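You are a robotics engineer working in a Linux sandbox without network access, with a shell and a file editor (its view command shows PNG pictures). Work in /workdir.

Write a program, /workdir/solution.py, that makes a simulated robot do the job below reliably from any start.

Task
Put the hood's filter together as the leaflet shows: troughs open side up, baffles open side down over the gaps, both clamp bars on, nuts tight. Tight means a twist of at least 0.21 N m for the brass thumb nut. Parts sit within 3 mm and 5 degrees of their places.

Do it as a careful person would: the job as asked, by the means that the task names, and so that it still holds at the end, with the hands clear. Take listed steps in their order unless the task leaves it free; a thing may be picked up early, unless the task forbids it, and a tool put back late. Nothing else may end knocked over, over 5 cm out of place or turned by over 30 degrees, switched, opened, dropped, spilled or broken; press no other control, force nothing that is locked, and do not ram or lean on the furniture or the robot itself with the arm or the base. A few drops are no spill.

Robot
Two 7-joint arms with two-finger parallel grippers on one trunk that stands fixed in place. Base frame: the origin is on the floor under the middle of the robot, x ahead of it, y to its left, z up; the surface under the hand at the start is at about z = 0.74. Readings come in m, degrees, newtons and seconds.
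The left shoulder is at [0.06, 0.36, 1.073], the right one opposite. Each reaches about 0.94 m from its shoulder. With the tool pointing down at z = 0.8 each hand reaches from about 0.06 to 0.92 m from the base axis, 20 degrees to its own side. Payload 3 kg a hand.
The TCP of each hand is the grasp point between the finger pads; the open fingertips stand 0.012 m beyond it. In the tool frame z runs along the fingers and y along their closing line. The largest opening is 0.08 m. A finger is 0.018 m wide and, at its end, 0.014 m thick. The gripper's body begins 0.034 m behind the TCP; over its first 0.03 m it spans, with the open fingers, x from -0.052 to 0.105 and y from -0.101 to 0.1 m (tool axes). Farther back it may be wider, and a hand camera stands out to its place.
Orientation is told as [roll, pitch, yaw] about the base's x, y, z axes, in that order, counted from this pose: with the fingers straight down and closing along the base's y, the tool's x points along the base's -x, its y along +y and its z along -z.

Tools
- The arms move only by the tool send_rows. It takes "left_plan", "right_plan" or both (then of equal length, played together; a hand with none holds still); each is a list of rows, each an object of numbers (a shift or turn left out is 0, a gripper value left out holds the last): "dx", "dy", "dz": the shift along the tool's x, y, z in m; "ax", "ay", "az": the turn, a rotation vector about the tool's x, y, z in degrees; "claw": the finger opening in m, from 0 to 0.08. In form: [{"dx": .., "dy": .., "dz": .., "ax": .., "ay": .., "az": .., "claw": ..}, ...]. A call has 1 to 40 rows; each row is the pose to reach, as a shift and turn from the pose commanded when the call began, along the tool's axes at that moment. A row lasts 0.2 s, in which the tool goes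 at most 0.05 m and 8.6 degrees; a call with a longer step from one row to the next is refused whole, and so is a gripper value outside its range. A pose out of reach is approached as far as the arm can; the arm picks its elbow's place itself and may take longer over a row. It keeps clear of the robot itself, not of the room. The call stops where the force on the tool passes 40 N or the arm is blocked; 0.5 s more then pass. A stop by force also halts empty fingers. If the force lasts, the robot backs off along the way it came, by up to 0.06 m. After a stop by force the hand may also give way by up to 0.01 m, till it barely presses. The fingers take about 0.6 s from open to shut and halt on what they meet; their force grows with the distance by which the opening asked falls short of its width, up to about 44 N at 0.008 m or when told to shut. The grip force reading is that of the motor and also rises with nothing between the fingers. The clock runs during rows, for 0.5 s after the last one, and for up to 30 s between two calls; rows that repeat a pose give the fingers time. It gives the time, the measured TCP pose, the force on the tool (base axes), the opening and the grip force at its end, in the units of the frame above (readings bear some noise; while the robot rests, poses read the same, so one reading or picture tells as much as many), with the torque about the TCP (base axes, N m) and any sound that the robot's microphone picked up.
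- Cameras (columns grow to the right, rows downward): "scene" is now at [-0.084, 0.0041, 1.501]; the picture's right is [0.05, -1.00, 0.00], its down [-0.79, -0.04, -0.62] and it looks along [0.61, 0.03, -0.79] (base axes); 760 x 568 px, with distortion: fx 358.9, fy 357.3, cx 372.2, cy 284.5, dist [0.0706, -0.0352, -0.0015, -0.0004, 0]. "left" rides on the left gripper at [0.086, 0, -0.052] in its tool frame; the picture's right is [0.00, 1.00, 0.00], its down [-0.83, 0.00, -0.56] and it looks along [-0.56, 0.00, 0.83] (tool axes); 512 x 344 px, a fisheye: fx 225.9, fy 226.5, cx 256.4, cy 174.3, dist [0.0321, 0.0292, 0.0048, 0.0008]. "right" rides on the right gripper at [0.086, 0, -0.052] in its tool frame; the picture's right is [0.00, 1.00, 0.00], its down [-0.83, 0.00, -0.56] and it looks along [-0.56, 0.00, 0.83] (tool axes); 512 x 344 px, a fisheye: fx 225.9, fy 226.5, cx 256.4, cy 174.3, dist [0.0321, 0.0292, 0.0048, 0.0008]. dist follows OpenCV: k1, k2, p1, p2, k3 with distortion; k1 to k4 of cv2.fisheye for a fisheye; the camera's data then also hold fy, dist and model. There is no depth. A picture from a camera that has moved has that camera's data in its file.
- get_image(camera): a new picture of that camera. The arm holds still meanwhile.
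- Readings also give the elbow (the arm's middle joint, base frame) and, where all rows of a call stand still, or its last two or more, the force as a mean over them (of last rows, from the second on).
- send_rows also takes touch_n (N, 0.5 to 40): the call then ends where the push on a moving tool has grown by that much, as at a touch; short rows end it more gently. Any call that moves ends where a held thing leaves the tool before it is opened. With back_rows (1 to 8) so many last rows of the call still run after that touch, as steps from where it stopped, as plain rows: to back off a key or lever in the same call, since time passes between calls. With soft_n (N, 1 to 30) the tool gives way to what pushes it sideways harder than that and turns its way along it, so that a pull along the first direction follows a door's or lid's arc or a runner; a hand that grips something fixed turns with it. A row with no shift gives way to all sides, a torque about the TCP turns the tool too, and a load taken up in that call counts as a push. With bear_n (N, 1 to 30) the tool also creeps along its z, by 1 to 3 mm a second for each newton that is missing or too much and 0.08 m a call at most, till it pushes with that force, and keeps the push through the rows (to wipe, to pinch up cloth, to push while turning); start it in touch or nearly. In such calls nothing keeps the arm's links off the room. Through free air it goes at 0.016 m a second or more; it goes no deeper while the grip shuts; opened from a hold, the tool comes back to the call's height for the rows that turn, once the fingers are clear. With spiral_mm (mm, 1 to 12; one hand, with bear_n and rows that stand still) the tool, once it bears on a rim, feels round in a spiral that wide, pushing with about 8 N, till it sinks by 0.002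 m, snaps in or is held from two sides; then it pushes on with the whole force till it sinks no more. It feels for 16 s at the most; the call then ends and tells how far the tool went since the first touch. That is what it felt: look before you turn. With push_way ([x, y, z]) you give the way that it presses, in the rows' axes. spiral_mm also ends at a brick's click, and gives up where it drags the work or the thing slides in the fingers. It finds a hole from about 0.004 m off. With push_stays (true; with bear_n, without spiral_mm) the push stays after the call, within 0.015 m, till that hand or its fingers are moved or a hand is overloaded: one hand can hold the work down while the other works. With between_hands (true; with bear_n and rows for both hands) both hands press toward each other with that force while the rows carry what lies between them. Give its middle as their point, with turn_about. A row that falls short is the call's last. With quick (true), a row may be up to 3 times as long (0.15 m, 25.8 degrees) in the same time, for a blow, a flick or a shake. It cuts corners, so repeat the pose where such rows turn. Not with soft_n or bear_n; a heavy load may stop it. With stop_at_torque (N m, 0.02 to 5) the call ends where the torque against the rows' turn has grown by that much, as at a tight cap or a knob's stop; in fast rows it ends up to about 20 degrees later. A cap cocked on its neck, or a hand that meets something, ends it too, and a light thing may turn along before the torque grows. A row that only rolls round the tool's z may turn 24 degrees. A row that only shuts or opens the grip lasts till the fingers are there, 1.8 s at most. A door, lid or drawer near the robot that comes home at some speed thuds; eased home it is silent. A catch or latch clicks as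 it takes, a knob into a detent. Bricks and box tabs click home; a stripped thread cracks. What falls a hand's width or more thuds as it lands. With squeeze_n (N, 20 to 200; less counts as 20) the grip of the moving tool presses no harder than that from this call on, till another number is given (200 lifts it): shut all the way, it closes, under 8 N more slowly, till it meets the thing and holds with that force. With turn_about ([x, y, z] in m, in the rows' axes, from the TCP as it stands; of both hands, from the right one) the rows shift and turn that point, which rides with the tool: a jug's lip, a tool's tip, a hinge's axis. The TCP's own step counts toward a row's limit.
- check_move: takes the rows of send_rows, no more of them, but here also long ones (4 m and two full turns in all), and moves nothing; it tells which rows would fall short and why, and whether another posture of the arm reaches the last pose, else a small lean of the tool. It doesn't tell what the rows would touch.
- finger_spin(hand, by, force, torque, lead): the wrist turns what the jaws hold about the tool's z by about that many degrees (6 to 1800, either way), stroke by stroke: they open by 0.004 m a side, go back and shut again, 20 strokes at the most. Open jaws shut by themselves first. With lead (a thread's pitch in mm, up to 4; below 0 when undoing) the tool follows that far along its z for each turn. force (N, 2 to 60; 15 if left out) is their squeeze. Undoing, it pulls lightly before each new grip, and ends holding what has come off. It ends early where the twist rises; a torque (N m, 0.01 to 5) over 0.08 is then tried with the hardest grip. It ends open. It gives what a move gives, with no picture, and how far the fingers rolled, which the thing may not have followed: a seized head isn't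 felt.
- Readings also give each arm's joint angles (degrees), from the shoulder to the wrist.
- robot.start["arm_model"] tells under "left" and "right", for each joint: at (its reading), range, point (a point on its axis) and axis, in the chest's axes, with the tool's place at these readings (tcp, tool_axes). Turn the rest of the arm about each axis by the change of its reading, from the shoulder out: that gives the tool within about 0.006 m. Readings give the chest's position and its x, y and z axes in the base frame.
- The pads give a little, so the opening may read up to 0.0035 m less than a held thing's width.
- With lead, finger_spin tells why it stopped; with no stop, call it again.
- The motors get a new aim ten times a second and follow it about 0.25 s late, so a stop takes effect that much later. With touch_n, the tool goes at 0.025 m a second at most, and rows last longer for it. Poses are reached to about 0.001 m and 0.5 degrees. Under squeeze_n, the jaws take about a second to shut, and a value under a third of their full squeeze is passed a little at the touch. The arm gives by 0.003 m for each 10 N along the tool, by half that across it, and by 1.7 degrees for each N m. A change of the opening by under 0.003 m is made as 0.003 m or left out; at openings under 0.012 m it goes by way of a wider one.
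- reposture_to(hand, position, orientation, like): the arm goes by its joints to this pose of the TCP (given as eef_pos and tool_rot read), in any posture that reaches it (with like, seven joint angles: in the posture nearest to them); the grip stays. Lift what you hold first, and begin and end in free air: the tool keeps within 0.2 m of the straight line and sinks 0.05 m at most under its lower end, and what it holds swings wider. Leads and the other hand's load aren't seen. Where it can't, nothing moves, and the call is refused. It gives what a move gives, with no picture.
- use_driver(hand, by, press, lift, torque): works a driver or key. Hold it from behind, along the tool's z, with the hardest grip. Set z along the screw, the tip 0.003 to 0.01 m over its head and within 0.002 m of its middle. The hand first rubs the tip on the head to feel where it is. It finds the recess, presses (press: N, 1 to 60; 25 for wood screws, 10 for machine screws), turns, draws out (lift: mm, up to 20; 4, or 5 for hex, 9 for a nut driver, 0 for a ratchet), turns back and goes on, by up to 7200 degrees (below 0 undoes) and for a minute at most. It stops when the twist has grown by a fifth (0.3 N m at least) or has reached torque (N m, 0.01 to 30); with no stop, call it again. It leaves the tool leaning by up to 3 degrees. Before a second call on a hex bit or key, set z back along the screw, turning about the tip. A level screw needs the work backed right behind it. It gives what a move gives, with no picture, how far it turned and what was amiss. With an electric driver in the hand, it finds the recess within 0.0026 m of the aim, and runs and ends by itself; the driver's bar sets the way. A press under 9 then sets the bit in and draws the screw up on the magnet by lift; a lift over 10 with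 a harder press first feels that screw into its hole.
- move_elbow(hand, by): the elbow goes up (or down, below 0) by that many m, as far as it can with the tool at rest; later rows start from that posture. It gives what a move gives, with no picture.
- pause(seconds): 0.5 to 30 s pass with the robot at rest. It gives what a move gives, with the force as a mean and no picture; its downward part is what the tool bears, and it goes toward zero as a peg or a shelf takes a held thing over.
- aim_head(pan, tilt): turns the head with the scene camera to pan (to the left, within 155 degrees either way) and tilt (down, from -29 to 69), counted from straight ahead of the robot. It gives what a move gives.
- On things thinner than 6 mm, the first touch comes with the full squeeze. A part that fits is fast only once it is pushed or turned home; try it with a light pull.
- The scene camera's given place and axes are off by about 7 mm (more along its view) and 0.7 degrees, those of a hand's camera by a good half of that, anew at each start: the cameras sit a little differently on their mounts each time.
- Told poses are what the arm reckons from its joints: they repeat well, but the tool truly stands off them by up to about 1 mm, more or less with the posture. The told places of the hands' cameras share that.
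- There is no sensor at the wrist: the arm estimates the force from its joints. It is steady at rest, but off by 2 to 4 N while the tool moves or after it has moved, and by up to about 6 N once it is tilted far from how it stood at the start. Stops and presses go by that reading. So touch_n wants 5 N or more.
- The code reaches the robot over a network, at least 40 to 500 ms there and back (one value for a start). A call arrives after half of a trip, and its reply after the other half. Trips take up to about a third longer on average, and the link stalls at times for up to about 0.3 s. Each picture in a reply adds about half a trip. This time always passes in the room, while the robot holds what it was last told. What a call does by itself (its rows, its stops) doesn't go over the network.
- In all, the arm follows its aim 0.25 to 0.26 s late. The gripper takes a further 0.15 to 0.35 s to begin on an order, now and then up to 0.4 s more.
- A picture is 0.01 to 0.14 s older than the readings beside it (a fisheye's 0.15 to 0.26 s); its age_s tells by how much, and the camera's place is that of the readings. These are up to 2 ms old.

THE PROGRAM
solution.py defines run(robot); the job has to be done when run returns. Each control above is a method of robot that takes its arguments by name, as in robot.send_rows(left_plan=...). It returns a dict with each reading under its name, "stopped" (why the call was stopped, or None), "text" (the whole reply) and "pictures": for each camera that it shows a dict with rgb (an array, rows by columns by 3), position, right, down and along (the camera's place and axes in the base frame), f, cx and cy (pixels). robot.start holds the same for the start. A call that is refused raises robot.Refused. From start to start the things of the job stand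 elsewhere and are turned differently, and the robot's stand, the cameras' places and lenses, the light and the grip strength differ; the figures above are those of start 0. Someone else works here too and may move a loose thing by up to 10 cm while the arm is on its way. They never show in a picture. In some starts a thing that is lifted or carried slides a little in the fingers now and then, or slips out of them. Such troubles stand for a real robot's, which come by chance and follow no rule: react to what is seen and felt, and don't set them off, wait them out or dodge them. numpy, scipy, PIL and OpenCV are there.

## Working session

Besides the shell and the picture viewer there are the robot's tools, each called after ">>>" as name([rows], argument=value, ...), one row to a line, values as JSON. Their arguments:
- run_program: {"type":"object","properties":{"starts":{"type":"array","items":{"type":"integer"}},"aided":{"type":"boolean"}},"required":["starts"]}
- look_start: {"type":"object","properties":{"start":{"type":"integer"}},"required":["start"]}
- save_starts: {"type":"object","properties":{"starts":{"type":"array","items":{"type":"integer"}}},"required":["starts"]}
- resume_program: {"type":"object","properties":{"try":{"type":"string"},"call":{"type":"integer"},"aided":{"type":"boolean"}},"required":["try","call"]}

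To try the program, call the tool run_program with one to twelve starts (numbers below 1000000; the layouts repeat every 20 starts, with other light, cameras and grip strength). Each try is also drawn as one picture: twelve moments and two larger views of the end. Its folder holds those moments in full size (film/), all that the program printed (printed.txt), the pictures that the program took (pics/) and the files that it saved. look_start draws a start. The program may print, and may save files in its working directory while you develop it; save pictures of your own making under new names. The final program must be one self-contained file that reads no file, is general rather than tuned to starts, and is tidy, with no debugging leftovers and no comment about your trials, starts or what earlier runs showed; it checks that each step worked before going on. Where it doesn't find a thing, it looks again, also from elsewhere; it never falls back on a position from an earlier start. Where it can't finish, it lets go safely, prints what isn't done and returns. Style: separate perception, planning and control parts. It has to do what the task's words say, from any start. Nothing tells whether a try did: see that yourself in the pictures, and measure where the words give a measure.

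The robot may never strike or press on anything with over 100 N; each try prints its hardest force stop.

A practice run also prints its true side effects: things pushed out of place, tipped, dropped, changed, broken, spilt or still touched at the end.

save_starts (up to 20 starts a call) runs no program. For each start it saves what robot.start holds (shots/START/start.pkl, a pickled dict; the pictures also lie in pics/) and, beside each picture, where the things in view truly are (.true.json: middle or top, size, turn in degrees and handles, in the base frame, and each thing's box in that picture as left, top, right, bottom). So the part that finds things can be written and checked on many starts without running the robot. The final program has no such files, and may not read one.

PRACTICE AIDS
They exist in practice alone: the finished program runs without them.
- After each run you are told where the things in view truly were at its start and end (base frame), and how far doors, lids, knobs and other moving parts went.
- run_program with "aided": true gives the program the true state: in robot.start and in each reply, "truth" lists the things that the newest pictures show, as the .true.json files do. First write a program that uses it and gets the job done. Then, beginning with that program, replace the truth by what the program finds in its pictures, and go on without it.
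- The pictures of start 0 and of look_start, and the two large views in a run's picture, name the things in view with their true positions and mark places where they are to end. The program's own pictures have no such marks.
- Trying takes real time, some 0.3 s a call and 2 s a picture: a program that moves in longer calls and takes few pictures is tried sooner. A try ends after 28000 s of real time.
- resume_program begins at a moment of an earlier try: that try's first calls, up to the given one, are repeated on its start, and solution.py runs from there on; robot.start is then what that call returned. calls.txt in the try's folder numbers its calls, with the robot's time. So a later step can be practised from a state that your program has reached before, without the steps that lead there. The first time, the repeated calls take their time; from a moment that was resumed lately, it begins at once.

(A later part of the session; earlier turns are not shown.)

```bash
cd /workdir && cat src/c_find.py src/c_world.py src/d_plan.py
```

```text
# ======================================================================================
# Perception: finding things
# ======================================================================================

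WORKSPACE = ((0.17, 0.94), (-0.62, 0.70))
PARTS_PLANE = BOARD + 0.014


def mirrored(zones):
    return [(weight / 2, sorted((sign * x[0], sign * x[1])), y) for weight, x, y in zones for sign in (-1, 1)]


def pattern_of(shape):
    """Zones (weight, x range, range of |y|) where the shape's colour should and should not be."""
    x, y = shape.length / MM / 2, shape.width / MM / 2
    if shape is NUT:
        return mirrored([(1.0, (0, 7), (0, 7)), (-0.7, (21, 29), (0, 29)), (-0.7, (0, 21), (21, 29))])
    return mirrored([(0.65, (0, x - 14), (0, y - 4)), (0.35, (x - 14, x - 2), (0, y - 4)),
                     (-0.5, (0, x), (y + 5, y + 13)), (-0.35, (x + 3, x + 14), (0, y))])


FRAME_RING = mirrored([(0.5, (74, 104), (0, 128)), (0.5, (0, 72), (104, 128)),
                       (-0.3, (114, 126), (0, 131)), (-0.3, (0, 106), (140, 152))])
FRAME_EMPTY = FRAME_RING + mirrored([(-0.6, (0, 60), (0, 88))])
LEAFLET_FOOT = [(0.5, (0, 10), (0, 205)), (0.5, (10, 40), (180, 205)),
                (-0.5, (-10, 0), (0, 205)), (-0.5, (5, 30), (222, 250))]


def around(point, radius):
    return tuple((max(low, middle - radius), min(high, middle + radius))
                 for middle, (low, high) in zip(point, WORKSPACE))


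class TopView:
    """A picture laid flat on a level plane."""

    def __init__(self, picture, z, bounds=WORKSPACE, step=2.5 * MM):
        self.picture, self.step = picture, step
        xs, ys = (np.arange(low, high, step) for low, high in bounds)
        self.points = np.stack(np.meshgrid(xs, ys, [z], indexing="ij"), -1)[:, :, 0]
        self.pixels = picture.pixels(self.points)
        hidden = picture.first_hits(self.points.reshape(-1, 3), ())[0] < 1
        self.seen = picture.inside(self.pixels) & ~hidden.reshape(self.points.shape[:2])

    def layer(self, colour):
        return self.picture.sample(self.picture.layer(colour), self.pixels) * self.seen

    def match(self, layer, zones, yaws):
        """For each place, how well the zones match there at the best yaw, and that yaw."""
        half = math.ceil(max(math.hypot(np.abs(x).max(), y[1]) for _, x, y in zones) * MM / self.step)
        u, v = np.mgrid[-half:half + 1, -half:half + 1] * self.step / MM
        best, best_yaw = np.full(layer.shape, -9, np.float32), np.zeros(layer.shape)
        for yaw in yaws:
            cos, sin = math.cos(math.radians(yaw)), math.sin(math.radians(yaw))
            x, y = cos * u + sin * v, np.abs(cos * v - sin * u)
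            masks = [(x >= xs[0]) & (x < xs[1]) & (y >= ys[0]) & (y < ys[1]) for _, xs, ys in zones]
            kernel = sum(zone[0] * mask / mask.sum() for zone, mask in zip(zones, masks))
            score = cv2.filter2D(layer, -1, kernel.astype(np.float32), borderType=cv2.BORDER_CONSTANT)
            best_yaw[score > best] = yaw
            best = np.maximum(best, score)
        return best, best_yaw

    def best(self, score, yaws):
        index = np.unravel_index(score.argmax(), score.shape)
        return float(score[index]), Pose.flat(*self.points[index], yaws[index])


def find_frame(picture, near=None):
    """The empty frame anywhere, or the frame in any state near where it was."""
    view = TopView(picture, TABLE + 0.018, around(near.p, 0.3) if near else WORKSPACE)
    yaws = np.arange(-36, 37, 3) + (near.yaw if near else 0)
    score, yaws = view.match(view.layer("metal"), FRAME_RING if near else FRAME_EMPTY, yaws)
    if near:
        score[np.linalg.norm(view.points[..., :2] - near.p[:2], axis=2) > 0.13] = -9
    score, pose = view.best(score, yaws)
    return pose.at_height(TABLE) if score > 0.4 else None


def find_leaflet(picture, frame):
    """The middle of the leaflet's lower edge, with x pointing away from the frame."""
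    view = TopView(picture, TABLE, around(frame.apply([0.2, 0, 0]), 0.36))
    local = frame.inv().apply(view.points)
    layer = view.layer("steel") * (local[..., 0] > 0.112)
    score, yaws = view.match(layer, LEAFLET_FOOT, np.arange(-30, 31, 2))
    score[(local[..., 0] < 0.125) | (local[..., 0] > 0.32)] = -9
    score, pose = view.best(score, yaws)
    return pose if score > 0.45 else None


def shows_leaflet(eye, points, leaflet):
    """Whether the sight lines through the points meet the leaflet."""
    eye, points = leaflet.inv().apply(eye), leaflet.inv().apply(points)
    normal = np.array([1, 0, -LEAFLET_LEAN])
    share = (-0.008 - eye @ normal) / ((points - eye) @ normal + 1e-9)
    cut = eye + share[..., None] * (points - eye)
    return ((share > 0) & (np.abs(cut[..., 1]) < LEAFLET_HALF_WIDTH + 0.012)
            & (cut[..., 2] > 0) & (cut[..., 2] < LEAFLET_HEIGHT + 0.015))


def room_around(points, shape, pose):
    """How far the points lie outside a part's outline, seen from above."""
    local = np.abs(pose.inv().apply(points))
    return np.maximum(local[..., 0] - shape.length / 2, local[..., 1] - shape.width / 2)


def find_parts(picture, shapes, frame, leaflet, bounds=WORKSPACE, least=0.45):
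    """Parts of one colour that lie outside the frame, as (score, shape, pose), best first."""
    is_nut = shapes[0] is NUT
    view = TopView(picture, PARTS_PLANE - (0.006 if is_nut else 0), bounds)
    layer = view.layer(shapes[0].colour) * (room_around(view.points, FRAME, frame) > 0.004)
    if leaflet:
        layer *= ~shows_leaflet(picture.camera.p, view.points, leaflet)
    if is_nut:                              # wood in the dark under the table looks like brass
        light = picture.sample(picture.light, view.pixels)
        layer *= ramp(light - np.percentile(light, 70), -1.2, -0.8)
    maps = [view.match(layer, pattern_of(shape), [0] if is_nut else np.arange(-90, 90, 3))
            for shape in shapes]
    found = []
    for _ in range(40):
        bests = [view.best(*both) for both in maps]
        k = int(np.argmax([score for score, _ in bests]))
        (score, pose), shape = bests[k], shapes[k]
        if score < least:
            break
        room = room_around(view.points, shape, pose)
        if layer[room < -0.006].mean() > 0.6 * score:       # not yet explained by other parts
            beside = (room > 0.005) & (room < 0.013)
            left = pose.inv().apply(view.points)[..., 1] > 0
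            sides = [layer[beside & half].sum() / beside.sum() for half in (left, ~left)]
            score -= 2 * abs(sides[0] - sides[1])           # the edge of something larger
            if score > least:
                found.append((score, shape, pose.at_height(PARTS_PLANE + 0.001 - shape.height / 2)))
                layer[room < 0.004] = 0
        for score_map, _ in maps:
            score_map[room < 0.008] = -9
    return sorted(found, key=lambda entry: -entry[0])


def find_free_spot(picture, near):
    """A place on a board with room for a nut and the fingers."""
    view = TopView(picture, BOARD, around(near, 0.3))
    score, yaws = view.match(view.layer("green"), [(1.0, (-42, 42), (0, 42))], [0])
    return view.best(score - 0.5 * np.linalg.norm(view.points[..., :2] - near[:2], axis=2), yaws)[1].p


# ======================================================================================
# Perception: what lies where
# ======================================================================================

# The mean rating of its edges from which a thing counts as seen.
SURE = {FRAME: 0.36, TROUGH: 0.5, BAFFLE: 0.45, BAR: 0.3, NUT: 0.33, LEAFLET: 0.5}
CHANNELS = (TROUGH, BAFFLE)
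LEVELS = (BOARD, TABLE, BOARD + 0.008)      # what flat parts lie on: a board, the table, the bars' rests


def kin_of(shape):
    """The shapes that look alike from afar."""
    return CHANNELS if shape in CHANNELS else (shape,)


class Part:
    """A part that is not in its place yet."""

    def __init__(self, shape, pose, score=1.0):
        self.shape, self.pose, self.score = shape, pose, score
        self.examined = False               # seen from close by
        self.felt = False                   # just touched where it lies in the frame
        self.home = None                    # where it was first picked up
        self.failures = []                  # sides and tool poses of grasps that did not work


def resting_ways(shape):
    """The ways in which a part may lie: the height of its middle, its lean, how far it may be off."""
    if shape is NUT:
        flat, tipped = spread_of(3, 3, 1.5, 2, 2), spread_of(3, 3, 3, 12, 12)
        ways = [(level + 0.007, np.eye(3), flat) for level in (BOARD, TABLE, TABLE + 0.026)]
        return ways + [(TABLE + 0.0135, about("z", way) @ about("y", tilt), tipped)
                       for way in range(0, 360, 45) for tilt in (58, 88)]
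    level, loose = TABLE + shape.height / 2, spread_of(6, 4, 3, 4, 2, 2.5)
    leans = [(0.012, 0, 0), (0, 0, 0), (0.02, 0, 0), (0.028, 0, 0),
             (0.008, 0, 5), (0.008, 0, -5), (0.0065, 16, 0), (0.0065, -16, 0)]
    return [(level + lift, about("y", pitch) @ about("x", roll), loose) for lift, roll, pitch in leans]


def locate_part(pictures, shape, guess, things):
    """The best fit over all the ways in which the part may lie where it shows."""
    eye, fits = pictures[-1].camera.p, [fit(pictures, shape, guess, spread_of(3, 3, 3, 4, 2, 2), things)]
    for height, lean, spread in resting_ways(shape):
        middle = eye + (guess.p - eye) * (height - eye[2]) / (guess.p[2] - eye[2])
        fits.append(fit(pictures, shape, Pose(middle, about("z", guess.yaw) @ lean), spread, things))
    found = max(fits, key=lambda each: each.support + 0.2 * each.ends - 0.03 * (each.pose.tilt > 4))
    for level in LEVELS:
        if found.pose.tilt < 3 and abs(found.pose.p[2] - level - shape.height / 2) < 0.0028:
            return found._replace(pose=Pose.flat(*found.pose.p[:2], level + shape.height / 2, found.pose.yaw))
    return found


def locate_held(picture, shape, hold, things, fresh=False):
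    """A held part's pose in the tool's axes, or None. Once gripped, only x, z and pitch can slip."""
    play = 1.0 if fresh else 0.2
    sideways = dict(y=0.7 * play, roll=0.7 * play, yaw=0.5 * play * (shape is not NUT))
    near, far = (fit([picture], shape, picture.tool @ hold, spread_of(x=x, z=z, pitch=pitch, **sideways), things)
                 for x, z, pitch in ((1.5, 0.7, 0.8), (12, 4, 6)))
    found = far if far.support + far.ends > near.support + near.ends + 0.15 else near
    if min(found.support, 1.5 * found.ends) < SURE[shape] * (1 if fresh else 0.5):
        return None
    seen = picture.tool.inv() @ found.pose
    if shape in CHANNELS and not fresh:     # their sides mirror the frame, so only the near end counts
        ends = shape.edges[np.abs(shape.edges[:, 1, 1]) > 0.7, 0]
        return hold.shifted([seen.apply(ends)[:, 0].max() - hold.apply(ends)[:, 0].max(), 0, 0])
    return seen


class World:
    """What is known about the things on the table."""

    def __init__(self):
        self.frame = self.leaflet = None
        self.overview = self.front_view = None
        self.scene_shift = np.zeros(3)      # the scene camera's error, as the hands' cameras tell it
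        self.loose, self.seated, self.tight = [], [], []
        self.blanks = []                    # things that a close look showed to be no parts

    def assembly(self, skip=None):
        return [(assembled(*(place for place in self.seated if place is not skip)), self.frame)]

    def track_frame(self, pictures, things=()):
        """Fits the frame where it was, or else where it has been moved. False if it isn't seen."""
        def fit_at(guess, views):
            return fit(views, assembled(*self.seated), Pose.flat(*guess.p[:2], TABLE, guess.yaw),
                       spread_of(4, 4, 0.8, 0.25, 0.25, 1.2), things)

        found = fit_at(self.frame, pictures)
        if min(found.support, found.latest) < SURE[FRAME] + 0.08:
            guesses = (self.frame, find_frame(pictures[-1], self.frame))
            fits = [fit_at(guess, pictures[-1:]) for guess in guesses if guess]
            found = max(found, *fits, key=lambda each: each.latest + 0.05 * (each is found))
        if found.latest > SURE[FRAME]:
            self.frame = found.pose
        return found.latest > SURE[FRAME]

    def take_overview(self, picture):
        """Keeps a scene picture and finds the leaflet in it; a hand's picture refines its distance."""
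        self.overview = picture
        self.leaflet = find_leaflet(picture, self.frame) or self.leaflet
        if self.leaflet and self.front_view:
            found = fit([self.front_view], LEAFLET, self.leaflet, spread_of(8, yaw=1.5), self.assembly(), (24, 8))
            if found.support > SURE[LEAFLET]:
                self.leaflet = found.pose

    def survey(self, picture, shapes):
        """Adds the loose parts that a picture of the table shows."""
        least = 0.55 if shapes is CHANNELS else 0.42
        for score, shape, pose in find_parts(picture, shapes, self.frame, self.leaflet, least=least):
            known = self.loose + [part for part in self.blanks if part.shape in shapes and score < 0.8]
            if all(np.linalg.norm((part.pose.p - pose.p)[:2]) > 0.022 for part in known):
                self.loose.append(Part(shape, pose, score))

    def wanted(self, shape):
        return sum(place.shape is shape and place not in self.seated for place in PLACES)

    def candidates(self, shape):
        """The parts of a shape, and the most doubtful look-alikes if there are too many of those."""
        parts = []
        for kind in kin_of(shape):
            alike = sorted((part for part in self.loose if part.shape is kind), key=lambda part: -part.score)
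            parts += alike if kind is shape else alike[self.wanted(kind):]
        return parts

    def examine(self, part, pictures):
        """Finds a part in close pictures, where it was or where it has gone. False if it isn't seen.

        Pictures from before it was moved are taken off the list."""
        kin = kin_of(part.shape)
        hits = find_parts(pictures[-1], kin, self.frame, self.leaflet, around(part.pose.p, 0.24), least=0.3)
        guesses = sorted((pose for _, _, pose in hits), key=lambda pose: np.linalg.norm(pose.p - part.pose.p))
        for guess in [part.pose] * part.examined + guesses[:3]:
            for first in range(len(pictures)):
                fits = {shape: locate_part(pictures[first:], shape, guess, self.assembly())
                        for shape in kin if self.wanted(shape)}
                shape = max(fits, key=lambda each: fits[each].support + 0.5 * fits[each].ends
                            + 0.08 * (each is part.shape))
                found = fits[shape]
                if min(found.support, found.latest, 2 * found.ends) > SURE[shape] and found.count > 30:
                    part.shape, part.pose, part.examined, part.score = shape, found.pose, True, 1.0
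                    self.loose = [other for other in self.loose
                                  if other is part or room_around(other.pose.p, shape, part.pose) > 0]
                    del pictures[:first]
                    return True
        return False

    def find_nut_on(self, place, pictures, drop):
        """Whether the nut sits squarely on its stud, and its pose; drop is how far down it should have run."""
        seat = (self.frame @ place.seat).raised(-drop)
        found = fit(pictures, NUT, seat, spread_of(2.5, 2.5, 2.5, 3, 3), self.assembly(place))
        off = np.linalg.norm((found.pose.p - seat.p)[:2])
        return off < 0.0025 and found.pose.tilt < 7 and found.support > 0.7 * SURE[NUT], found.pose


# ======================================================================================
# Planning: grasps and the way round the leaflet
# ======================================================================================

# The openings are for taking a part, letting it go and feeling its top. lead puts its near end into
# the camera's view; rise is the TCP's height over its middle.
Grip = namedtuple("Grip", "opening release feel lead rise")
GRIPS = {TROUGH: Grip(0.050, 0.047, 0.028, 0.0, 0.0075), BAFFLE: Grip(0.050, 0.046, 0.018, 0.013, 0.0075),
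         BAR: Grip(0.036, 0.034, 0.013, 0.0, 0.009), NUT: Grip(0.040, 0.038, None, 0.0, 0.0085)}
FINGER_TIP = 0.012                          # beyond the TCP
HOVER = 0.06                                # height from which a hand looks and travels
LEAN_RANGE = (-18.0, 38.0)                  # how far a hand may pitch just above the table
ROOM_AT_LEAFLET, LONGEST_DRAW = 0.068, 0.034    # from the far stud to the leaflet's foot


def box_points(x, y, z):
    axes = [np.linspace(low, high, math.ceil((high - low) / 30) + 1) for low, high in (x, y, z)]
    return np.stack(np.meshgrid(*axes), -1).reshape(-1, 3) * MM


HAND_POINTS = np.concatenate([box_points((-9, 9), (-40, 40), (-34, 12)),
                              box_points((-20, 20), (-100, 100), (-100, -34)),
                              box_points((-53, 105), (-20, 20), (-90, -38)),
                              box_points((-60, 60), (-60, 60), (-260, -100))])


def leaflet_gap(leaflet, tool, points=HAND_POINTS):
    """How far points that ride with the tool stay from the leaflet and its prop."""
    if leaflet is None:
        return 1.0
    x, y, z = (leaflet.inv() @ tool).apply(points).T
    face = (LEAFLET_LEAN * z - x) / math.hypot(1, LEAFLET_LEAN)
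    return np.max([face, np.abs(y) - LEAFLET_HALF_WIDTH, z - LEAFLET_HEIGHT, x - 0.2], axis=0).min()


def way_round(side, start, goal, leaflet, points=HAND_POINTS):
    """Goals that lead to goal: straight, or else past the front of the leaflet."""
    goals = [goal]
    enough = min(0.02, *(leaflet_gap(leaflet, end, points) - 0.002 for end in (start, goal)))
    for front in (0.08, 0.13, 0.18):
        if min(leaflet_gap(leaflet, pose, points) for pose in interpolate(side, start, goals, 0.02)) > enough:
            break
        goals = [end.shifted(-leaflet.R[:, 0] * max(0.0, leaflet.inv().apply(end.p)[0] + front))
                 for end in (start, goal)] + [goal]
    return goals


def draw_needed(world):
    """How far the frame has to come forward for a hand to fit over its far stud."""
    if world.leaflet is None:
        return 0.0
    x, y, _ = world.leaflet.inv().apply((world.frame @ FAR_NUT.seat).p)
    return min(ROOM_AT_LEAFLET + x, LONGEST_DRAW) if abs(y) < LEAFLET_HALF_WIDTH + 0.1 else 0.0


def finger_tips(tool, opening):
    outer = opening / 2 + 0.014
    return tool.apply([(x, y, FINGER_TIP) for x in (-0.009, 0.009) for y in (-outer, outer)])


def clear_of(level, tool, opening):
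    """The tool, drawn back as far as its finger tips need to stay above the level."""
    return tool.backed(max(0.0, level + 0.002 - finger_tips(tool, opening)[:, 2].min()))


class Grasp:
    """A way to take a part: the tool's pose, and the part's pose in the tool's axes."""

    def __init__(self, part, tool, body, cost, lean=None):
        self.part, self.tool, self.hold, self.cost = part, tool, tool.inv() @ body, cost
        self.lean = lean                    # the pitch at which to set it down first, if it has to be
        self.hover = tool.backed(HOVER)


def long_grasps(part):
    """Across the middle of a channel or bar, or somewhat along it."""
    grip = GRIPS[part.shape]
    for flip in (0, 180):
        body = part.pose @ Pose.flat(0, 0, 0, flip)
        for extra in (0.0, 0.022, 0.044):
            tool = body @ Pose((-grip.lead - extra, 0, grip.rise), TOOL_DOWN)
            yield Grasp(part, clear_of(TABLE, tool, grip.opening), body, 250 * extra)


def nut_grasps(part):
    """Across the rim. A nut that is tipped, or needs a leaning hand, is laid flat first."""
    grip, tipped = GRIPS[NUT], part.pose.tilt > 20
    axis = part.pose.R[:, 2] if tipped else UP
    facing = math.degrees(math.atan2(-axis[1], -axis[0]))
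    middle = part.pose.p + 0.002 * axis + 0.004 * tipped * unit(axis * (1, 1, 0))
    level = TABLE if tipped else part.pose.p[2] - NUT.height / 2
    for yaw in (facing, facing + 180) if tipped else range(0, 360, 30):
        for pitch in (0, -14, 14, 24, 34) if tipped else (0, 26):
            tool = clear_of(level, tool_pose(middle, yaw, pitch).backed(grip.rise - 0.002), grip.opening)
            side = tool.R[:, 1]
            body = Pose(part.pose.p, np.array([np.cross(side, axis), side, axis]).T)
            tilt = part.pose.tilt * tipped * (1 if yaw == facing else -1)
            lean = float(np.clip(pitch + tilt, *LEAN_RANGE)) if tipped or pitch else None
            cost = 0.0 if lean is None else 25 + 0.1 * abs(pitch) + max(0, abs(pitch + tilt - lean) - 52)
            yield Grasp(part, tool, body, cost, lean)


def grasp_cost(world, arm, grasp, shape):
    """What speaks against a grasp, apart from the arm's reach."""
    part, tool = grasp.part, grasp.tool
    others = [(other.shape, other.pose) for other in world.loose if other is not part]
    in_the_way = room_around(part.pose.p, FRAME, world.frame) < 0.02
    tips = finger_tips(tool, GRIPS[part.shape].opening)
    room = min([1.0] + [room_around(tips, *thing).min()
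                        for thing in others + [(FRAME, world.frame)] * (not in_the_way)])
    yaw, now = split_yaw(arm.side, tool.R)[0], split_yaw(arm.side, arm.pose.R)[0]
    failed = sum(side == arm.side and np.abs(pose.step_to(tool) / spread_of(12, 12, 12, 10, 10, 10)).max() < 1
                 for side, pose in part.failures)
    return (grasp.cost + 30 * max(0, failed - 1) + 3 * len(part.failures) - 60 * in_the_way
            + 40 * (1 - part.score) + 30 * (part.shape is not shape)
            + 1500 * np.clip(0.004 - room, 0, 0.012)
            + 2500 * np.clip(0.01 - leaflet_gap(world.leaflet, tool), 0, 0.03)
            + 60 * max(0.0, arm.sign * (world.frame.p[1] - tool.p[1]))
            + 10 * np.linalg.norm(part.pose.p - world.frame.p)
            + 0.03 * abs(yaw - 0.7 * YAW_MIDDLE[arm.side]) + 0.02 * abs(yaw - now))


def seat_tools(side, seat, hold):
    """The tool poses that put a held part in its seat, either way round; the handier one first."""
    tools = [seat @ Pose.flat(0, 0, 0, flip) @ hold.inv() for flip in (0, 180)]
    return sorted(tools, key=lambda tool: abs(split_yaw(side, tool.R)[0] - 0.3 * YAW_MIDDLE[side]))


def lookout(frame, place, tool, height):
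    """A pose near a seat from which the camera sees the frame's walls past the held part.

    A channel's near end then stands out over the wall, where it shows against something other than steel."""
    back, inward = {TROUGH: (0.038, 0), BAFFLE: (0.026, 0), BAR: (0.05, 0.035), NUT: (0.05, 0.012)}[place.shape]
    return tool.raised(height).shifted(back * tool.R[:, 0] - inward * np.sign(place.seat.p[0]) * frame.R[:, 0])


def destinations(world, side, grasp, place):
    """Where the tool may take a grasped part: to its place, or to a free spot on a board."""
    if grasp.lean is None:
        return seat_tools(side, world.frame @ place.seat, grasp.hold)
    spot = find_free_spot(world.overview, np.array([max(grasp.tool.p[0], 0.44), 0.9 * grasp.tool.p[1]]))
    yaws = split_yaw(side, grasp.tool.R)[0], 0.0, YAW_MIDDLE[side]
    return [tool_pose(spot + 0.017 * UP, yaw, grasp.lean) for yaw in yaws]


Plan = namedtuple("Plan", "arm grasp destination")


def plan_pick(world, arms, parts, place, first_cost=lambda arm: 0.0):
    """The cheapest grasp of one of the parts that an arm can reach and take to its destination."""
    options = [(grasp_cost(world, arm, grasp, place.shape) + first_cost(arm), arm, grasp)
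               for arm in arms for part in parts
               for grasp in (nut_grasps if part.shape is NUT else long_grasps)(part)]
    tried = []
    for _, arm, grasp in sorted(options, key=lambda option: option[0]):
        way = way_round(arm.side, arm.pose, grasp.hover, world.leaflet)
        margin, q = arm.kinematics.route(arm.joints, arm.pose, way, [grasp.tool])
        if margin < 0:
            continue
        for tool in destinations(world, arm.side, grasp, place):
            way = way_round(arm.side, grasp.hover, tool.raised(HOVER), world.leaflet)
            onward = arm.kinematics.route(q, grasp.hover, way, [tool])[0]
            if min(margin, onward) > LEAST_MARGIN:
                return Plan(arm, grasp, tool)
            tried.append((min(margin, onward), Plan(arm, grasp, tool)))
    return max(tried, key=lambda entry: entry[0])[1] if tried else None
```

```bash
cd /workdir && cat src/e_arm.py src/f_job.py
```

```text
# ======================================================================================
# Control: one arm
# ======================================================================================

ROW_KEYS = ("dx", "dy", "dz", "ax", "ay", "az")
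MOST_ROWS = 40


class Arm:
    """One arm with its gripper and its camera."""

    def __init__(self, robot, side):
        self.robot, self.side = robot, side
        self.sign = 1 if side == "left" else -1
        self.kinematics = Kinematics(robot.start, side)
        self.home = tool_pose((0.42, 0.56 * self.sign, 0.98))
        self.read(robot.start)
        self.mount = self.pose.inv() @ told_camera(robot.start["pictures"][side])

    def read(self, reply):
        def get(key):
            return reply[f"{self.side}_{key}"]
        turned = Rotation.from_euler("xyz", get("tool_rot"), degrees=True).as_matrix()
        self.pose = Pose(get("eef_pos"), turned @ TOOL_DOWN)
        self.joints = np.radians(get("joint angles"))
        self.width = get("width")
        self.stopped = reply.get("stopped")
        self.reply = reply

    def send(self, rows, **options):
        self.read(self.robot.send_rows(**{f"{self.side}_plan": rows}, **options))

    def rows(self, poses, claw=None):
        rows = []
        for pose in poses:
            step = self.pose.step_to(pose)
            rows.append(dict(zip(ROW_KEYS, map(float, np.r_[step[:3], np.degrees(step[3:])]))))
            if claw is not None:
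                rows[-1]["claw"] = float(claw)
        return rows

    def move(self, *goals, claw=None, shift=ROW_SHIFT, **options):
        """Straight through the goals. False if something stopped it or it fell short."""
        for _ in range(8):
            poses = interpolate(self.side, self.pose, goals, shift)
            turns = np.array([np.linalg.norm(self.pose.step_to(pose)[3:]) for pose in poses])
            count = int(min([MOST_ROWS, len(poses), *np.flatnonzero(turns > 2.9)]))
            self.send(self.rows(poses[:count], claw), **options)
            if self.stopped or not self.near(poses[count - 1], 0.008, 3.0):
                return False
            if count == len(poses):
                return True
            goals = poses[count:]
        return False

    def feel_to(self, goal, slack, push):
        """Moves till a touch. One that comes more than slack before the goal has to bear a second push."""
        self.move(goal, touch_n=push)
        if self.stopped and np.linalg.norm(goal.p - self.pose.p) > slack:
            self.move(goal, touch_n=push + 2)

    def near(self, pose, distance, degrees):
        step = self.pose.step_to(pose)
        return (np.linalg.norm(step[:3]) < distance
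                and np.linalg.norm(step[3:]) < math.radians(degrees))

    def swing(self, postures):
        """Swings the elbow through the postures while the tool stays where it is."""
        pose = self.pose
        angles = Rotation.from_matrix(pose.R @ TOOL_DOWN).as_euler("xyz", degrees=True)
        for q in postures:
            try:
                self.read(self.robot.reposture_to(hand=self.side, position=pose.p.tolist(),
                                                  orientation=angles.tolist(), like=np.degrees(q).tolist()))
            except self.robot.Refused:
                return

    def travel(self, goals, then=(), claw=None):
        """Through the goals in free air, arriving in a posture from which the poses in then can follow."""
        poses, then = interpolate(self.side, self.pose, goals), interpolate(self.side, goals[-1], then)
        for k in range(MOST_LEGS):
            leg = self.kinematics.leg(self.joints, poses, then, k < MOST_LEGS - 1)
            self.swing(leg.swing)
            if leg.count and not self.move(*poses[:leg.count], claw=claw):
                return False
            if leg.last:
                break
            poses = poses[leg.count:]
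        return True

    def grip(self, opening):
        self.send([{"claw": float(opening)}])

    def rest(self):
        self.read(self.robot.pause(seconds=0.5))

    def holds(self, shape):
        return -0.005 < self.width - shape.width < 0.003

    def look(self):
        self.rest()
        data = self.robot.get_image(camera=self.side)["pictures"][self.side]
        return Picture(data, self.pose @ self.mount, self.pose, self.width)


# ======================================================================================
# Control: the job
# ======================================================================================

LOW_HOVER = 0.025                           # height of the last look before a part goes in
SEAT_TOLERANCE = 0.0027
TORQUE = 0.35                               # N m, with a margin over the 0.21 that counts as tight
THREAD_PITCH = 1.0                          # mm
MOST_TROUBLES = 12                          # for one place


class Trouble(Exception):
    """A step did not work. The job goes on from what can be seen."""


class Job:
    def __init__(self, robot):
        self.robot, self.world = robot, World()
        self.arms = [Arm(robot, "left"), Arm(robot, "right")]
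        self.arm = None                     # the arm at work; the other one is parked
        self.held = self.hold = None        # the part in its hand, and its pose in the tool's axes
        self.ready, self.draws = False, 0

    # ---- moving about ----

    def use(self, arm):
        if self.arm is not arm:
            self.park()
        self.arm = arm

    def park(self):
        if self.arm:
            self.rise()
            self.go(self.arm.home)
        self.arm = None

    def rise(self):
        if self.arm.pose.p[2] < TABLE + 0.078:
            self.arm.move(self.arm.pose.at_height(TABLE + 0.09))

    def go(self, goal, then=(), claw=None):
        """Travels to a pose in free air. False if the arm did not get there."""
        arm, points = self.arm, HAND_POINTS
        if self.held:
            half = np.array([self.held.shape.length, self.held.shape.width, self.held.shape.height]) / MM / 2
            points = np.concatenate([points, self.hold.apply(box_points(*zip(-half, half)))])
        arrived = arm.travel(way_round(arm.side, arm.pose, goal, self.world.leaflet, points), then, claw)
        self.check_grip()
        return arrived

    def check_grip(self):
        if self.held and self.arm.stopped:
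            self.arm.rest()
        if self.held and not self.arm.holds(self.held.shape):
            raise Trouble(f"the {self.held.shape.name} slipped out of the fingers")

    def look(self):
        picture = self.arm.look()
        self.check_grip()
        return picture

    def load(self):
        return [(self.held.shape, self.arm.pose @ self.hold)] if self.held else []

    # ---- looking around ----

    def scene_pictures(self):
        """Pictures of the table from the head, turned a little further for each new one."""
        self.park()
        for pan, tilt in ((0, 52), (20, 56), (-20, 56)):
            self.robot.aim_head(pan=pan, tilt=tilt)
            data = self.robot.get_image(camera="scene")["pictures"]["scene"]
            yield Picture(data, told_camera(data).shifted(self.world.scene_shift))

    def hand_pictures(self):
        """Pictures of each side of the table from a hand."""
        for arm in self.arms:
            self.use(arm)
            for x, y in ((0.42, 0.32), (0.56, 0.36), (0.45, 0.05)):
                self.go(tool_pose((x, y * arm.sign, 0.97), 0, 15), claw=0.08)
                yield self.look()

    def prepare(self):
        """Finds the frame and the leaflet, and learns how the hands' cameras sit."""
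        world = self.world
        for arm in self.arms:
            self.use(arm)
        for picture in chain(self.scene_pictures(), self.hand_pictures()):
            world.frame = find_frame(picture)
            if world.frame:
                world.leaflet = find_leaflet(picture, world.frame)
                break
        else:
            raise Trouble("the frame is not in sight")
        for arm in reversed(self.arms):
            self.use(arm)
            self.calibrate(arm)

    def calibrate(self, arm):
        world, sightings = self.world, []
        for yaw in (0, -90 * arm.sign, -180 * arm.sign):
            view = tool_pose(world.frame.apply([-0.01, 0, 0.14]), world.frame.yaw + yaw)
            self.go(view.shifted(0.035 * view.R[:, 0]), claw=0.08)
            picture = self.look()
            guess = find_frame(picture, world.frame) or world.frame
            found = fit([picture], FRAME, guess, spread_of(6, 6, 6, 0.6, 0.6, 2))
            if found.support < SURE[FRAME]:
                raise Trouble("the frame is not where it was seen")
            world.frame = Pose.flat(*found.pose.p[:2], TABLE, found.pose.yaw)
            sightings.append((picture, found))
        mount, frame, worst = calibrate(sightings, arm.mount, world.frame)
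        if worst > 6:
            raise Trouble("the frame moved between the looks at it")
        arm.mount, world.frame = mount, frame
        world.front_view = sightings[0][0]
        world.front_view.camera = world.front_view.tool @ mount

    def survey(self, shape):
        """Looks over the table, from more and more places, till a part of the shape shows."""
        world = self.world
        world.loose = [part for part in world.loose if room_around(part.pose.p, FRAME, world.frame) < 0.03]
        for k, picture in enumerate(chain(self.scene_pictures(), self.hand_pictures())):
            seen = find_frame(picture, world.frame)
            if seen and not picture.tool and np.linalg.norm(seen.p - world.frame.p) < 0.05:
                shift = (world.frame.p - seen.p) * (1, 1, 0)
                world.scene_shift, picture.camera = world.scene_shift + shift, picture.camera.shifted(shift)
            if k == 0:
                world.take_overview(picture)
            for shapes in (CHANNELS, (BAR,), (NUT,)):
                world.survey(picture, shapes)
            if world.candidates(shape):
                return

    def see_frame(self, pictures):
        """Adds a picture to the list and finds the frame in it, from higher up if need be."""
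        pictures.append(self.look())
        if self.world.track_frame(pictures, self.load()):
            return
        for height in (0.13, 0.2):
            self.rise()
            self.go(tool_pose(self.world.frame.apply([-0.04, 0, height]), self.world.frame.yaw))
            pictures[:] = [self.look()]
            if self.world.track_frame(pictures, self.load()):
                return
        raise Trouble("the frame is not in sight")

    # ---- picking ----

    def pick(self, place):
        """Takes a part for the place and lifts it; gives the plan that it followed."""
        world = self.world
        if not world.candidates(place.shape):
            self.survey(place.shape)
        plan = plan_pick(world, self.arms, world.candidates(place.shape), place,
                         lambda arm: 2.0 * (arm is not self.arm))
        if plan is None:
            world.loose = []
            raise Trouble(f"no {place.shape.name} is in sight and in reach")
        self.use(plan.arm)
        if plan.grasp.part.felt:
            self.go(plan.grasp.hover, [plan.grasp.tool], GRIPS[place.shape].opening)
        else:
            plan = self.approach(plan, place)
        self.take(plan.grasp)
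        return plan

    def approach(self, plan, place):
        """Looks at the part from aside and from above, till the hand stands over its grasp."""
        world, arm, part = self.world, self.arm, plan.grasp.part
        view, pictures, misses = plan.grasp.hover @ Pose((0, 0.035, -0.035)), [], 0
        for _ in range(6):
            self.go(view, [plan.grasp.tool], GRIPS[part.shape].opening)
            pictures = pictures[-1:] + [self.look()]
            if not world.examine(part, pictures):
                misses += 1
                if misses > 1:
                    break
                view, pictures = plan.grasp.hover @ Pose((0.05, 0, -0.11)), []
                continue
            if part.shape is not place.shape:
                raise Trouble(f"what looked like a {place.shape.name} is a {part.shape.name}")
            plan = plan_pick(world, self.arms, [part], place, lambda other: 10.0 * (other is not arm))
            if plan is None or plan.arm is not arm:
                raise Trouble(f"the {part.shape.name} is not in good reach of the {arm.side} hand")
            view = plan.grasp.hover
            if len(pictures) == 2 and arm.near(view, 0.015, 15):
                self.go(view, [plan.grasp.tool])
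                return plan
        world.loose.remove(part)
        world.blanks += [part] * (not part.examined)
        raise Trouble(f"the {part.shape.name} is not where it was seen")

    def take(self, grasp):
        arm, part = self.arm, grasp.part
        felt, part.felt = part.felt, False
        part.failures.append((arm.side, grasp.tool))
        if arm.move(grasp.tool.backed(0.028), claw=GRIPS[part.shape].opening):
            arm.feel_to(grasp.tool, 0.004, 8)
        if not arm.near(grasp.tool, 0.005, 3):
            raise Trouble(f"the fingers do not get down beside the {part.shape.name}")
        arm.grip(0.0)
        hold = arm.holds(part.shape) and arm.pose.inv() @ grasp.tool @ grasp.hold
        if hold and not felt:
            hold = locate_held(arm.look(), part.shape, hold, self.world.assembly(), fresh=True)
        if not hold:
            arm.grip(GRIPS[part.shape].opening)
            raise Trouble(f"the fingers did not shut on the {part.shape.name} as planned")
        part.failures.pop()
        self.held, self.hold, part.home = part, hold, part.home or part.pose
        self.world.loose.remove(part)
        arm.move(arm.pose.raised(0.012), arm.pose.raised(HOVER))
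        self.check_grip()

    # ---- placing ----

    def let_go(self, opening):
        """Opens the fingers and draws back; gives the part and the pose in which it was left."""
        part, pose = self.held, self.arm.pose @ self.hold
        self.held = None
        self.arm.grip(opening)
        self.arm.move(self.arm.pose.backed(0.02), self.arm.pose.backed(0.02).raised(HOVER - 0.02))
        return part, pose

    def keep_track_of(self, part, pose):
        part.pose, part.examined = pose, True
        self.world.loose.append(part)

    def set_down(self, tool):
        """Lays the held part on the board."""
        self.go(tool.raised(HOVER), [tool])
        self.arm.move(tool.raised(0.02))
        self.arm.move(tool.raised(-0.016), touch_n=6)
        part, pose = self.let_go(GRIPS[self.held.shape].opening)
        self.keep_track_of(part, Pose.flat(*pose.p[:2], BOARD + part.shape.height / 2, pose.yaw))

    def aim(self, place, tool, pictures, hold_shows=True):
        """Looks at the held part and its place together; gives the tool pose that seats it."""
        self.see_frame(pictures)
        if hold_shows:
            things = [(BACKDROP, self.world.frame)] if place.shape in CHANNELS else self.world.assembly()
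            hold = locate_held(pictures[-1], place.shape, self.hold, things)
            if hold is None:
                raise Trouble(f"the {place.shape.name} does not show in the fingers as it should")
            self.hold = hold
        tools = seat_tools(self.arm.side, self.world.frame @ place.seat, self.hold)
        tool = max(tools, key=lambda each: each.R[:, 0] @ tool.R[:, 0])
        if angle_between(tool.R[:, 2], -UP) > 14:
            raise Trouble(f"the {place.shape.name} has turned in the fingers")
        return tool

    def line_up(self, place, tool):
        """Brings the held part just over its place; gives the tool pose that seats it."""
        arm = self.arm
        for _ in range(4):
            self.rise()
            self.go(lookout(self.world.frame, place, tool, HOVER), [tool.raised(HOVER), tool])
            pictures, planned = [], tool
            tool = self.aim(place, tool, pictures)
            if np.linalg.norm(tool.p - planned.p) < 0.015:
                arm.move(tool.raised(HOVER - 0.012), tool.raised(LOW_HOVER))
                tool = self.aim(place, tool, pictures, hold_shows=place.shape not in CHANNELS)
                if arm.near(tool.raised(LOW_HOVER), 0.004, 2.5):
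                    return tool
        raise Trouble(f"the {place.shape.name} does not stay over its place")

    def lower(self, place, tool):
        """Feels the held part down, round about if it catches; gives how far above its seat the hand ends."""
        arm = self.arm
        arm.move(tool.raised(LOW_HOVER - 0.003))
        arm.feel_to(tool.raised(-0.005), 0.0085, 6)
        self.check_grip()
        if arm.pose.p[2] - tool.p[2] > 0.0035 or place.shape is NUT:
            arm.send([{"dz": 0.0}] * 2, bear_n=8, spiral_mm=4)
            self.check_grip()
        return arm.pose.p[2] - tool.p[2]

    def insert(self, place, tool):
        """Sets the held part into its place. A hand that ends a little high may hold a part that has slid."""
        for allowed in (0.0035, 0.0105, 0.0105):
            tool = self.line_up(place, tool)
            if self.lower(place, tool) < allowed:
                return
        raise Trouble(f"the {place.name} does not go into its place")

    def feel_top(self, place, pose):
        """Whether the middle of a part that was left at this pose is as high as it should be; also its pose."""
        arm, seat = self.arm, pose.at_height(TABLE + place.seat.p[2])
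        tool = tool_pose(seat.raised(place.shape.height / 2 + FINGER_TIP).p, split_yaw(arm.side, arm.pose.R)[0])
        arm.grip(GRIPS[place.shape].feel)
        arm.move(tool.raised(0.022))
        arm.feel_to(tool.raised(-0.012), 0.0145, 6)
        excess = arm.pose.p[2] - tool.p[2]
        self.rise()
        return abs(excess) < SEAT_TOLERANCE, Pose.flat(*seat.raised(excess).p, pose.yaw)

    def fill(self, place):
        plan = self.pick(place)
        if plan.grasp.lean is not None:
            return self.set_down(plan.destination)
        self.insert(place, plan.destination)
        part, pose = self.let_go(GRIPS[place.shape].release)
        if place.shape is not NUT:          # a nut is looked at before it is turned
            right, pose = self.feel_top(place, pose)
            if not right:
                self.keep_track_of(part, pose)
                part.felt = True
                raise Trouble(f"the {place.name} does not sit right")
        self.world.seated.append(place)

    # ---- making room and tightening ----

    def stand_over(self, place, drop=0.0):
        """Looks at a seated part from near by; gives the tool pose that grasps it, and the picture."""
        arm, grip = self.arm, GRIPS[place.shape]

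        def grasp():
            seat = (self.world.frame @ place.seat).raised(grip.rise - drop)
            tool = seat_tools(arm.side, seat, Pose(R=TOOL_DOWN))[0]
            return tool_pose(tool.p, split_yaw(arm.side, tool.R)[0])

        for _ in range(4):
            planned, pictures = grasp(), []
            self.go(lookout(self.world.frame, place, planned, 0.04), [planned], grip.opening)
            self.see_frame(pictures)
            if np.linalg.norm(grasp().p - planned.p) < 0.015:
                self.go(grasp().raised(0.035), [grasp()])
                self.see_frame(pictures)
                if arm.near(grasp().raised(0.035), 0.005, 3):
                    return grasp(), pictures
        raise Trouble(f"the hand does not get over the {place.name}")

    def reach_down(self, tool):
        self.arm.move(tool.raised(0.025))
        self.arm.feel_to(tool, 0.003, 8)
        if not self.arm.near(tool, 0.003, 3):
            raise Trouble("the fingers met something on the way down")

    def make_room(self):
        """Draws the frame away from the leaflet, by its near bar."""
        self.use(self.arm or self.arms[0])
        self.reach_down(self.stand_over(NEAR_BAR)[0])
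        arm, shift = self.arm, -draw_needed(self.world) * self.world.leaflet.R[:, 0]
        arm.grip(0.0)
        if arm.holds(BAR):
            arm.move(arm.pose.shifted(shift), touch_n=25)
            self.world.frame = self.world.frame.shifted(shift)
        arm.grip(GRIPS[BAR].release)
        self.rise()
        self.see_frame([])

    def tighten(self, place):
        """Runs a nut down its stud in a few goes, looking at it before each."""
        self.use(self.arm or self.arms[0])
        arm, drop, stopped = self.arm, 0.0, False
        for turns in (1, 3, 4, 2, 2, 2, 0):
            tool, pictures = self.stand_over(place, drop)
            right, pose = self.world.find_nut_on(place, pictures, drop)
            if not right:
                self.world.seated.remove(place)
                self.keep_track_of(Part(NUT, pose), pose)
                raise Trouble(f"the {place.name} is not on its stud")
            drop = float(np.clip(TABLE + place.seat.p[2] - pose.p[2], 0, NUT_RUN))
            if stopped and drop > NUT_RUN - 0.002:
                return self.world.tight.append(place)
            if turns:
                self.reach_down(tool.at_height(pose.p[2] + GRIPS[NUT].rise))
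                top = arm.pose.p[2]
                arm.read(self.robot.finger_spin(hand=arm.side, by=360 * turns, force=20, torque=TORQUE,
                                                lead=THREAD_PITCH))
                stopped = "torque asked" in arm.reply["text"]
                drop = min(drop + top - arm.pose.p[2], NUT_RUN)
                arm.grip(GRIPS[NUT].release)
                self.rise()
        raise Trouble(f"the {place.name} does not come tight")

    # ---- the whole job ----

    def recover(self):
        """Frees the hand after a step that did not work."""
        if self.held and self.arm.holds(self.held.shape):
            self.rise()
            try:
                self.set_down(seat_tools(self.arm.side, self.held.home, self.hold)[0])
            except Trouble:
                pass
        if self.held:
            pose = self.arm.pose @ self.hold
            self.keep_track_of(self.held, Pose.flat(*pose.p[:2], PARTS_PLANE, pose.yaw))
            self.held = None
        if self.arm:
            self.rise()

    def insist(self, step, done):
        """Repeats a step till it is done. False if it keeps going wrong."""
        for _ in range(MOST_TROUBLES):
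            if done():
                break
            try:
                step()
            except Trouble as trouble:
                print(f"Trying again: {trouble}.")
                self.recover()
        return done()

    def advance(self, place):
        """The next step towards having the place done."""
        world = self.world
        if place in world.seated:
            return self.tighten(place)
        if place in (FAR_BAR, FAR_NUT) and draw_needed(world) > 0.008 and self.draws < 2:
            self.draws += 1
            self.make_room()
        if place.shape is NUT:
            self.survey(NUT)
        self.fill(place)

    def finished(self, place):
        return place in (self.world.tight if place.shape is NUT else self.world.seated)

    def start(self):
        self.prepare()
        self.survey(TROUGH)
        self.ready = True

    def run(self):
        if self.insist(self.start, lambda: self.ready):
            for place in PLACES:
                if not self.insist(lambda: self.advance(place), lambda: self.finished(place)):
                    break
        self.park()
        missing = [place.name for place in PLACES if not self.finished(place)]
        print("Not done: " + ", ".join(missing) + "." if missing else "The filter is assembled.")


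def run(robot):
    Job(robot).run()
```

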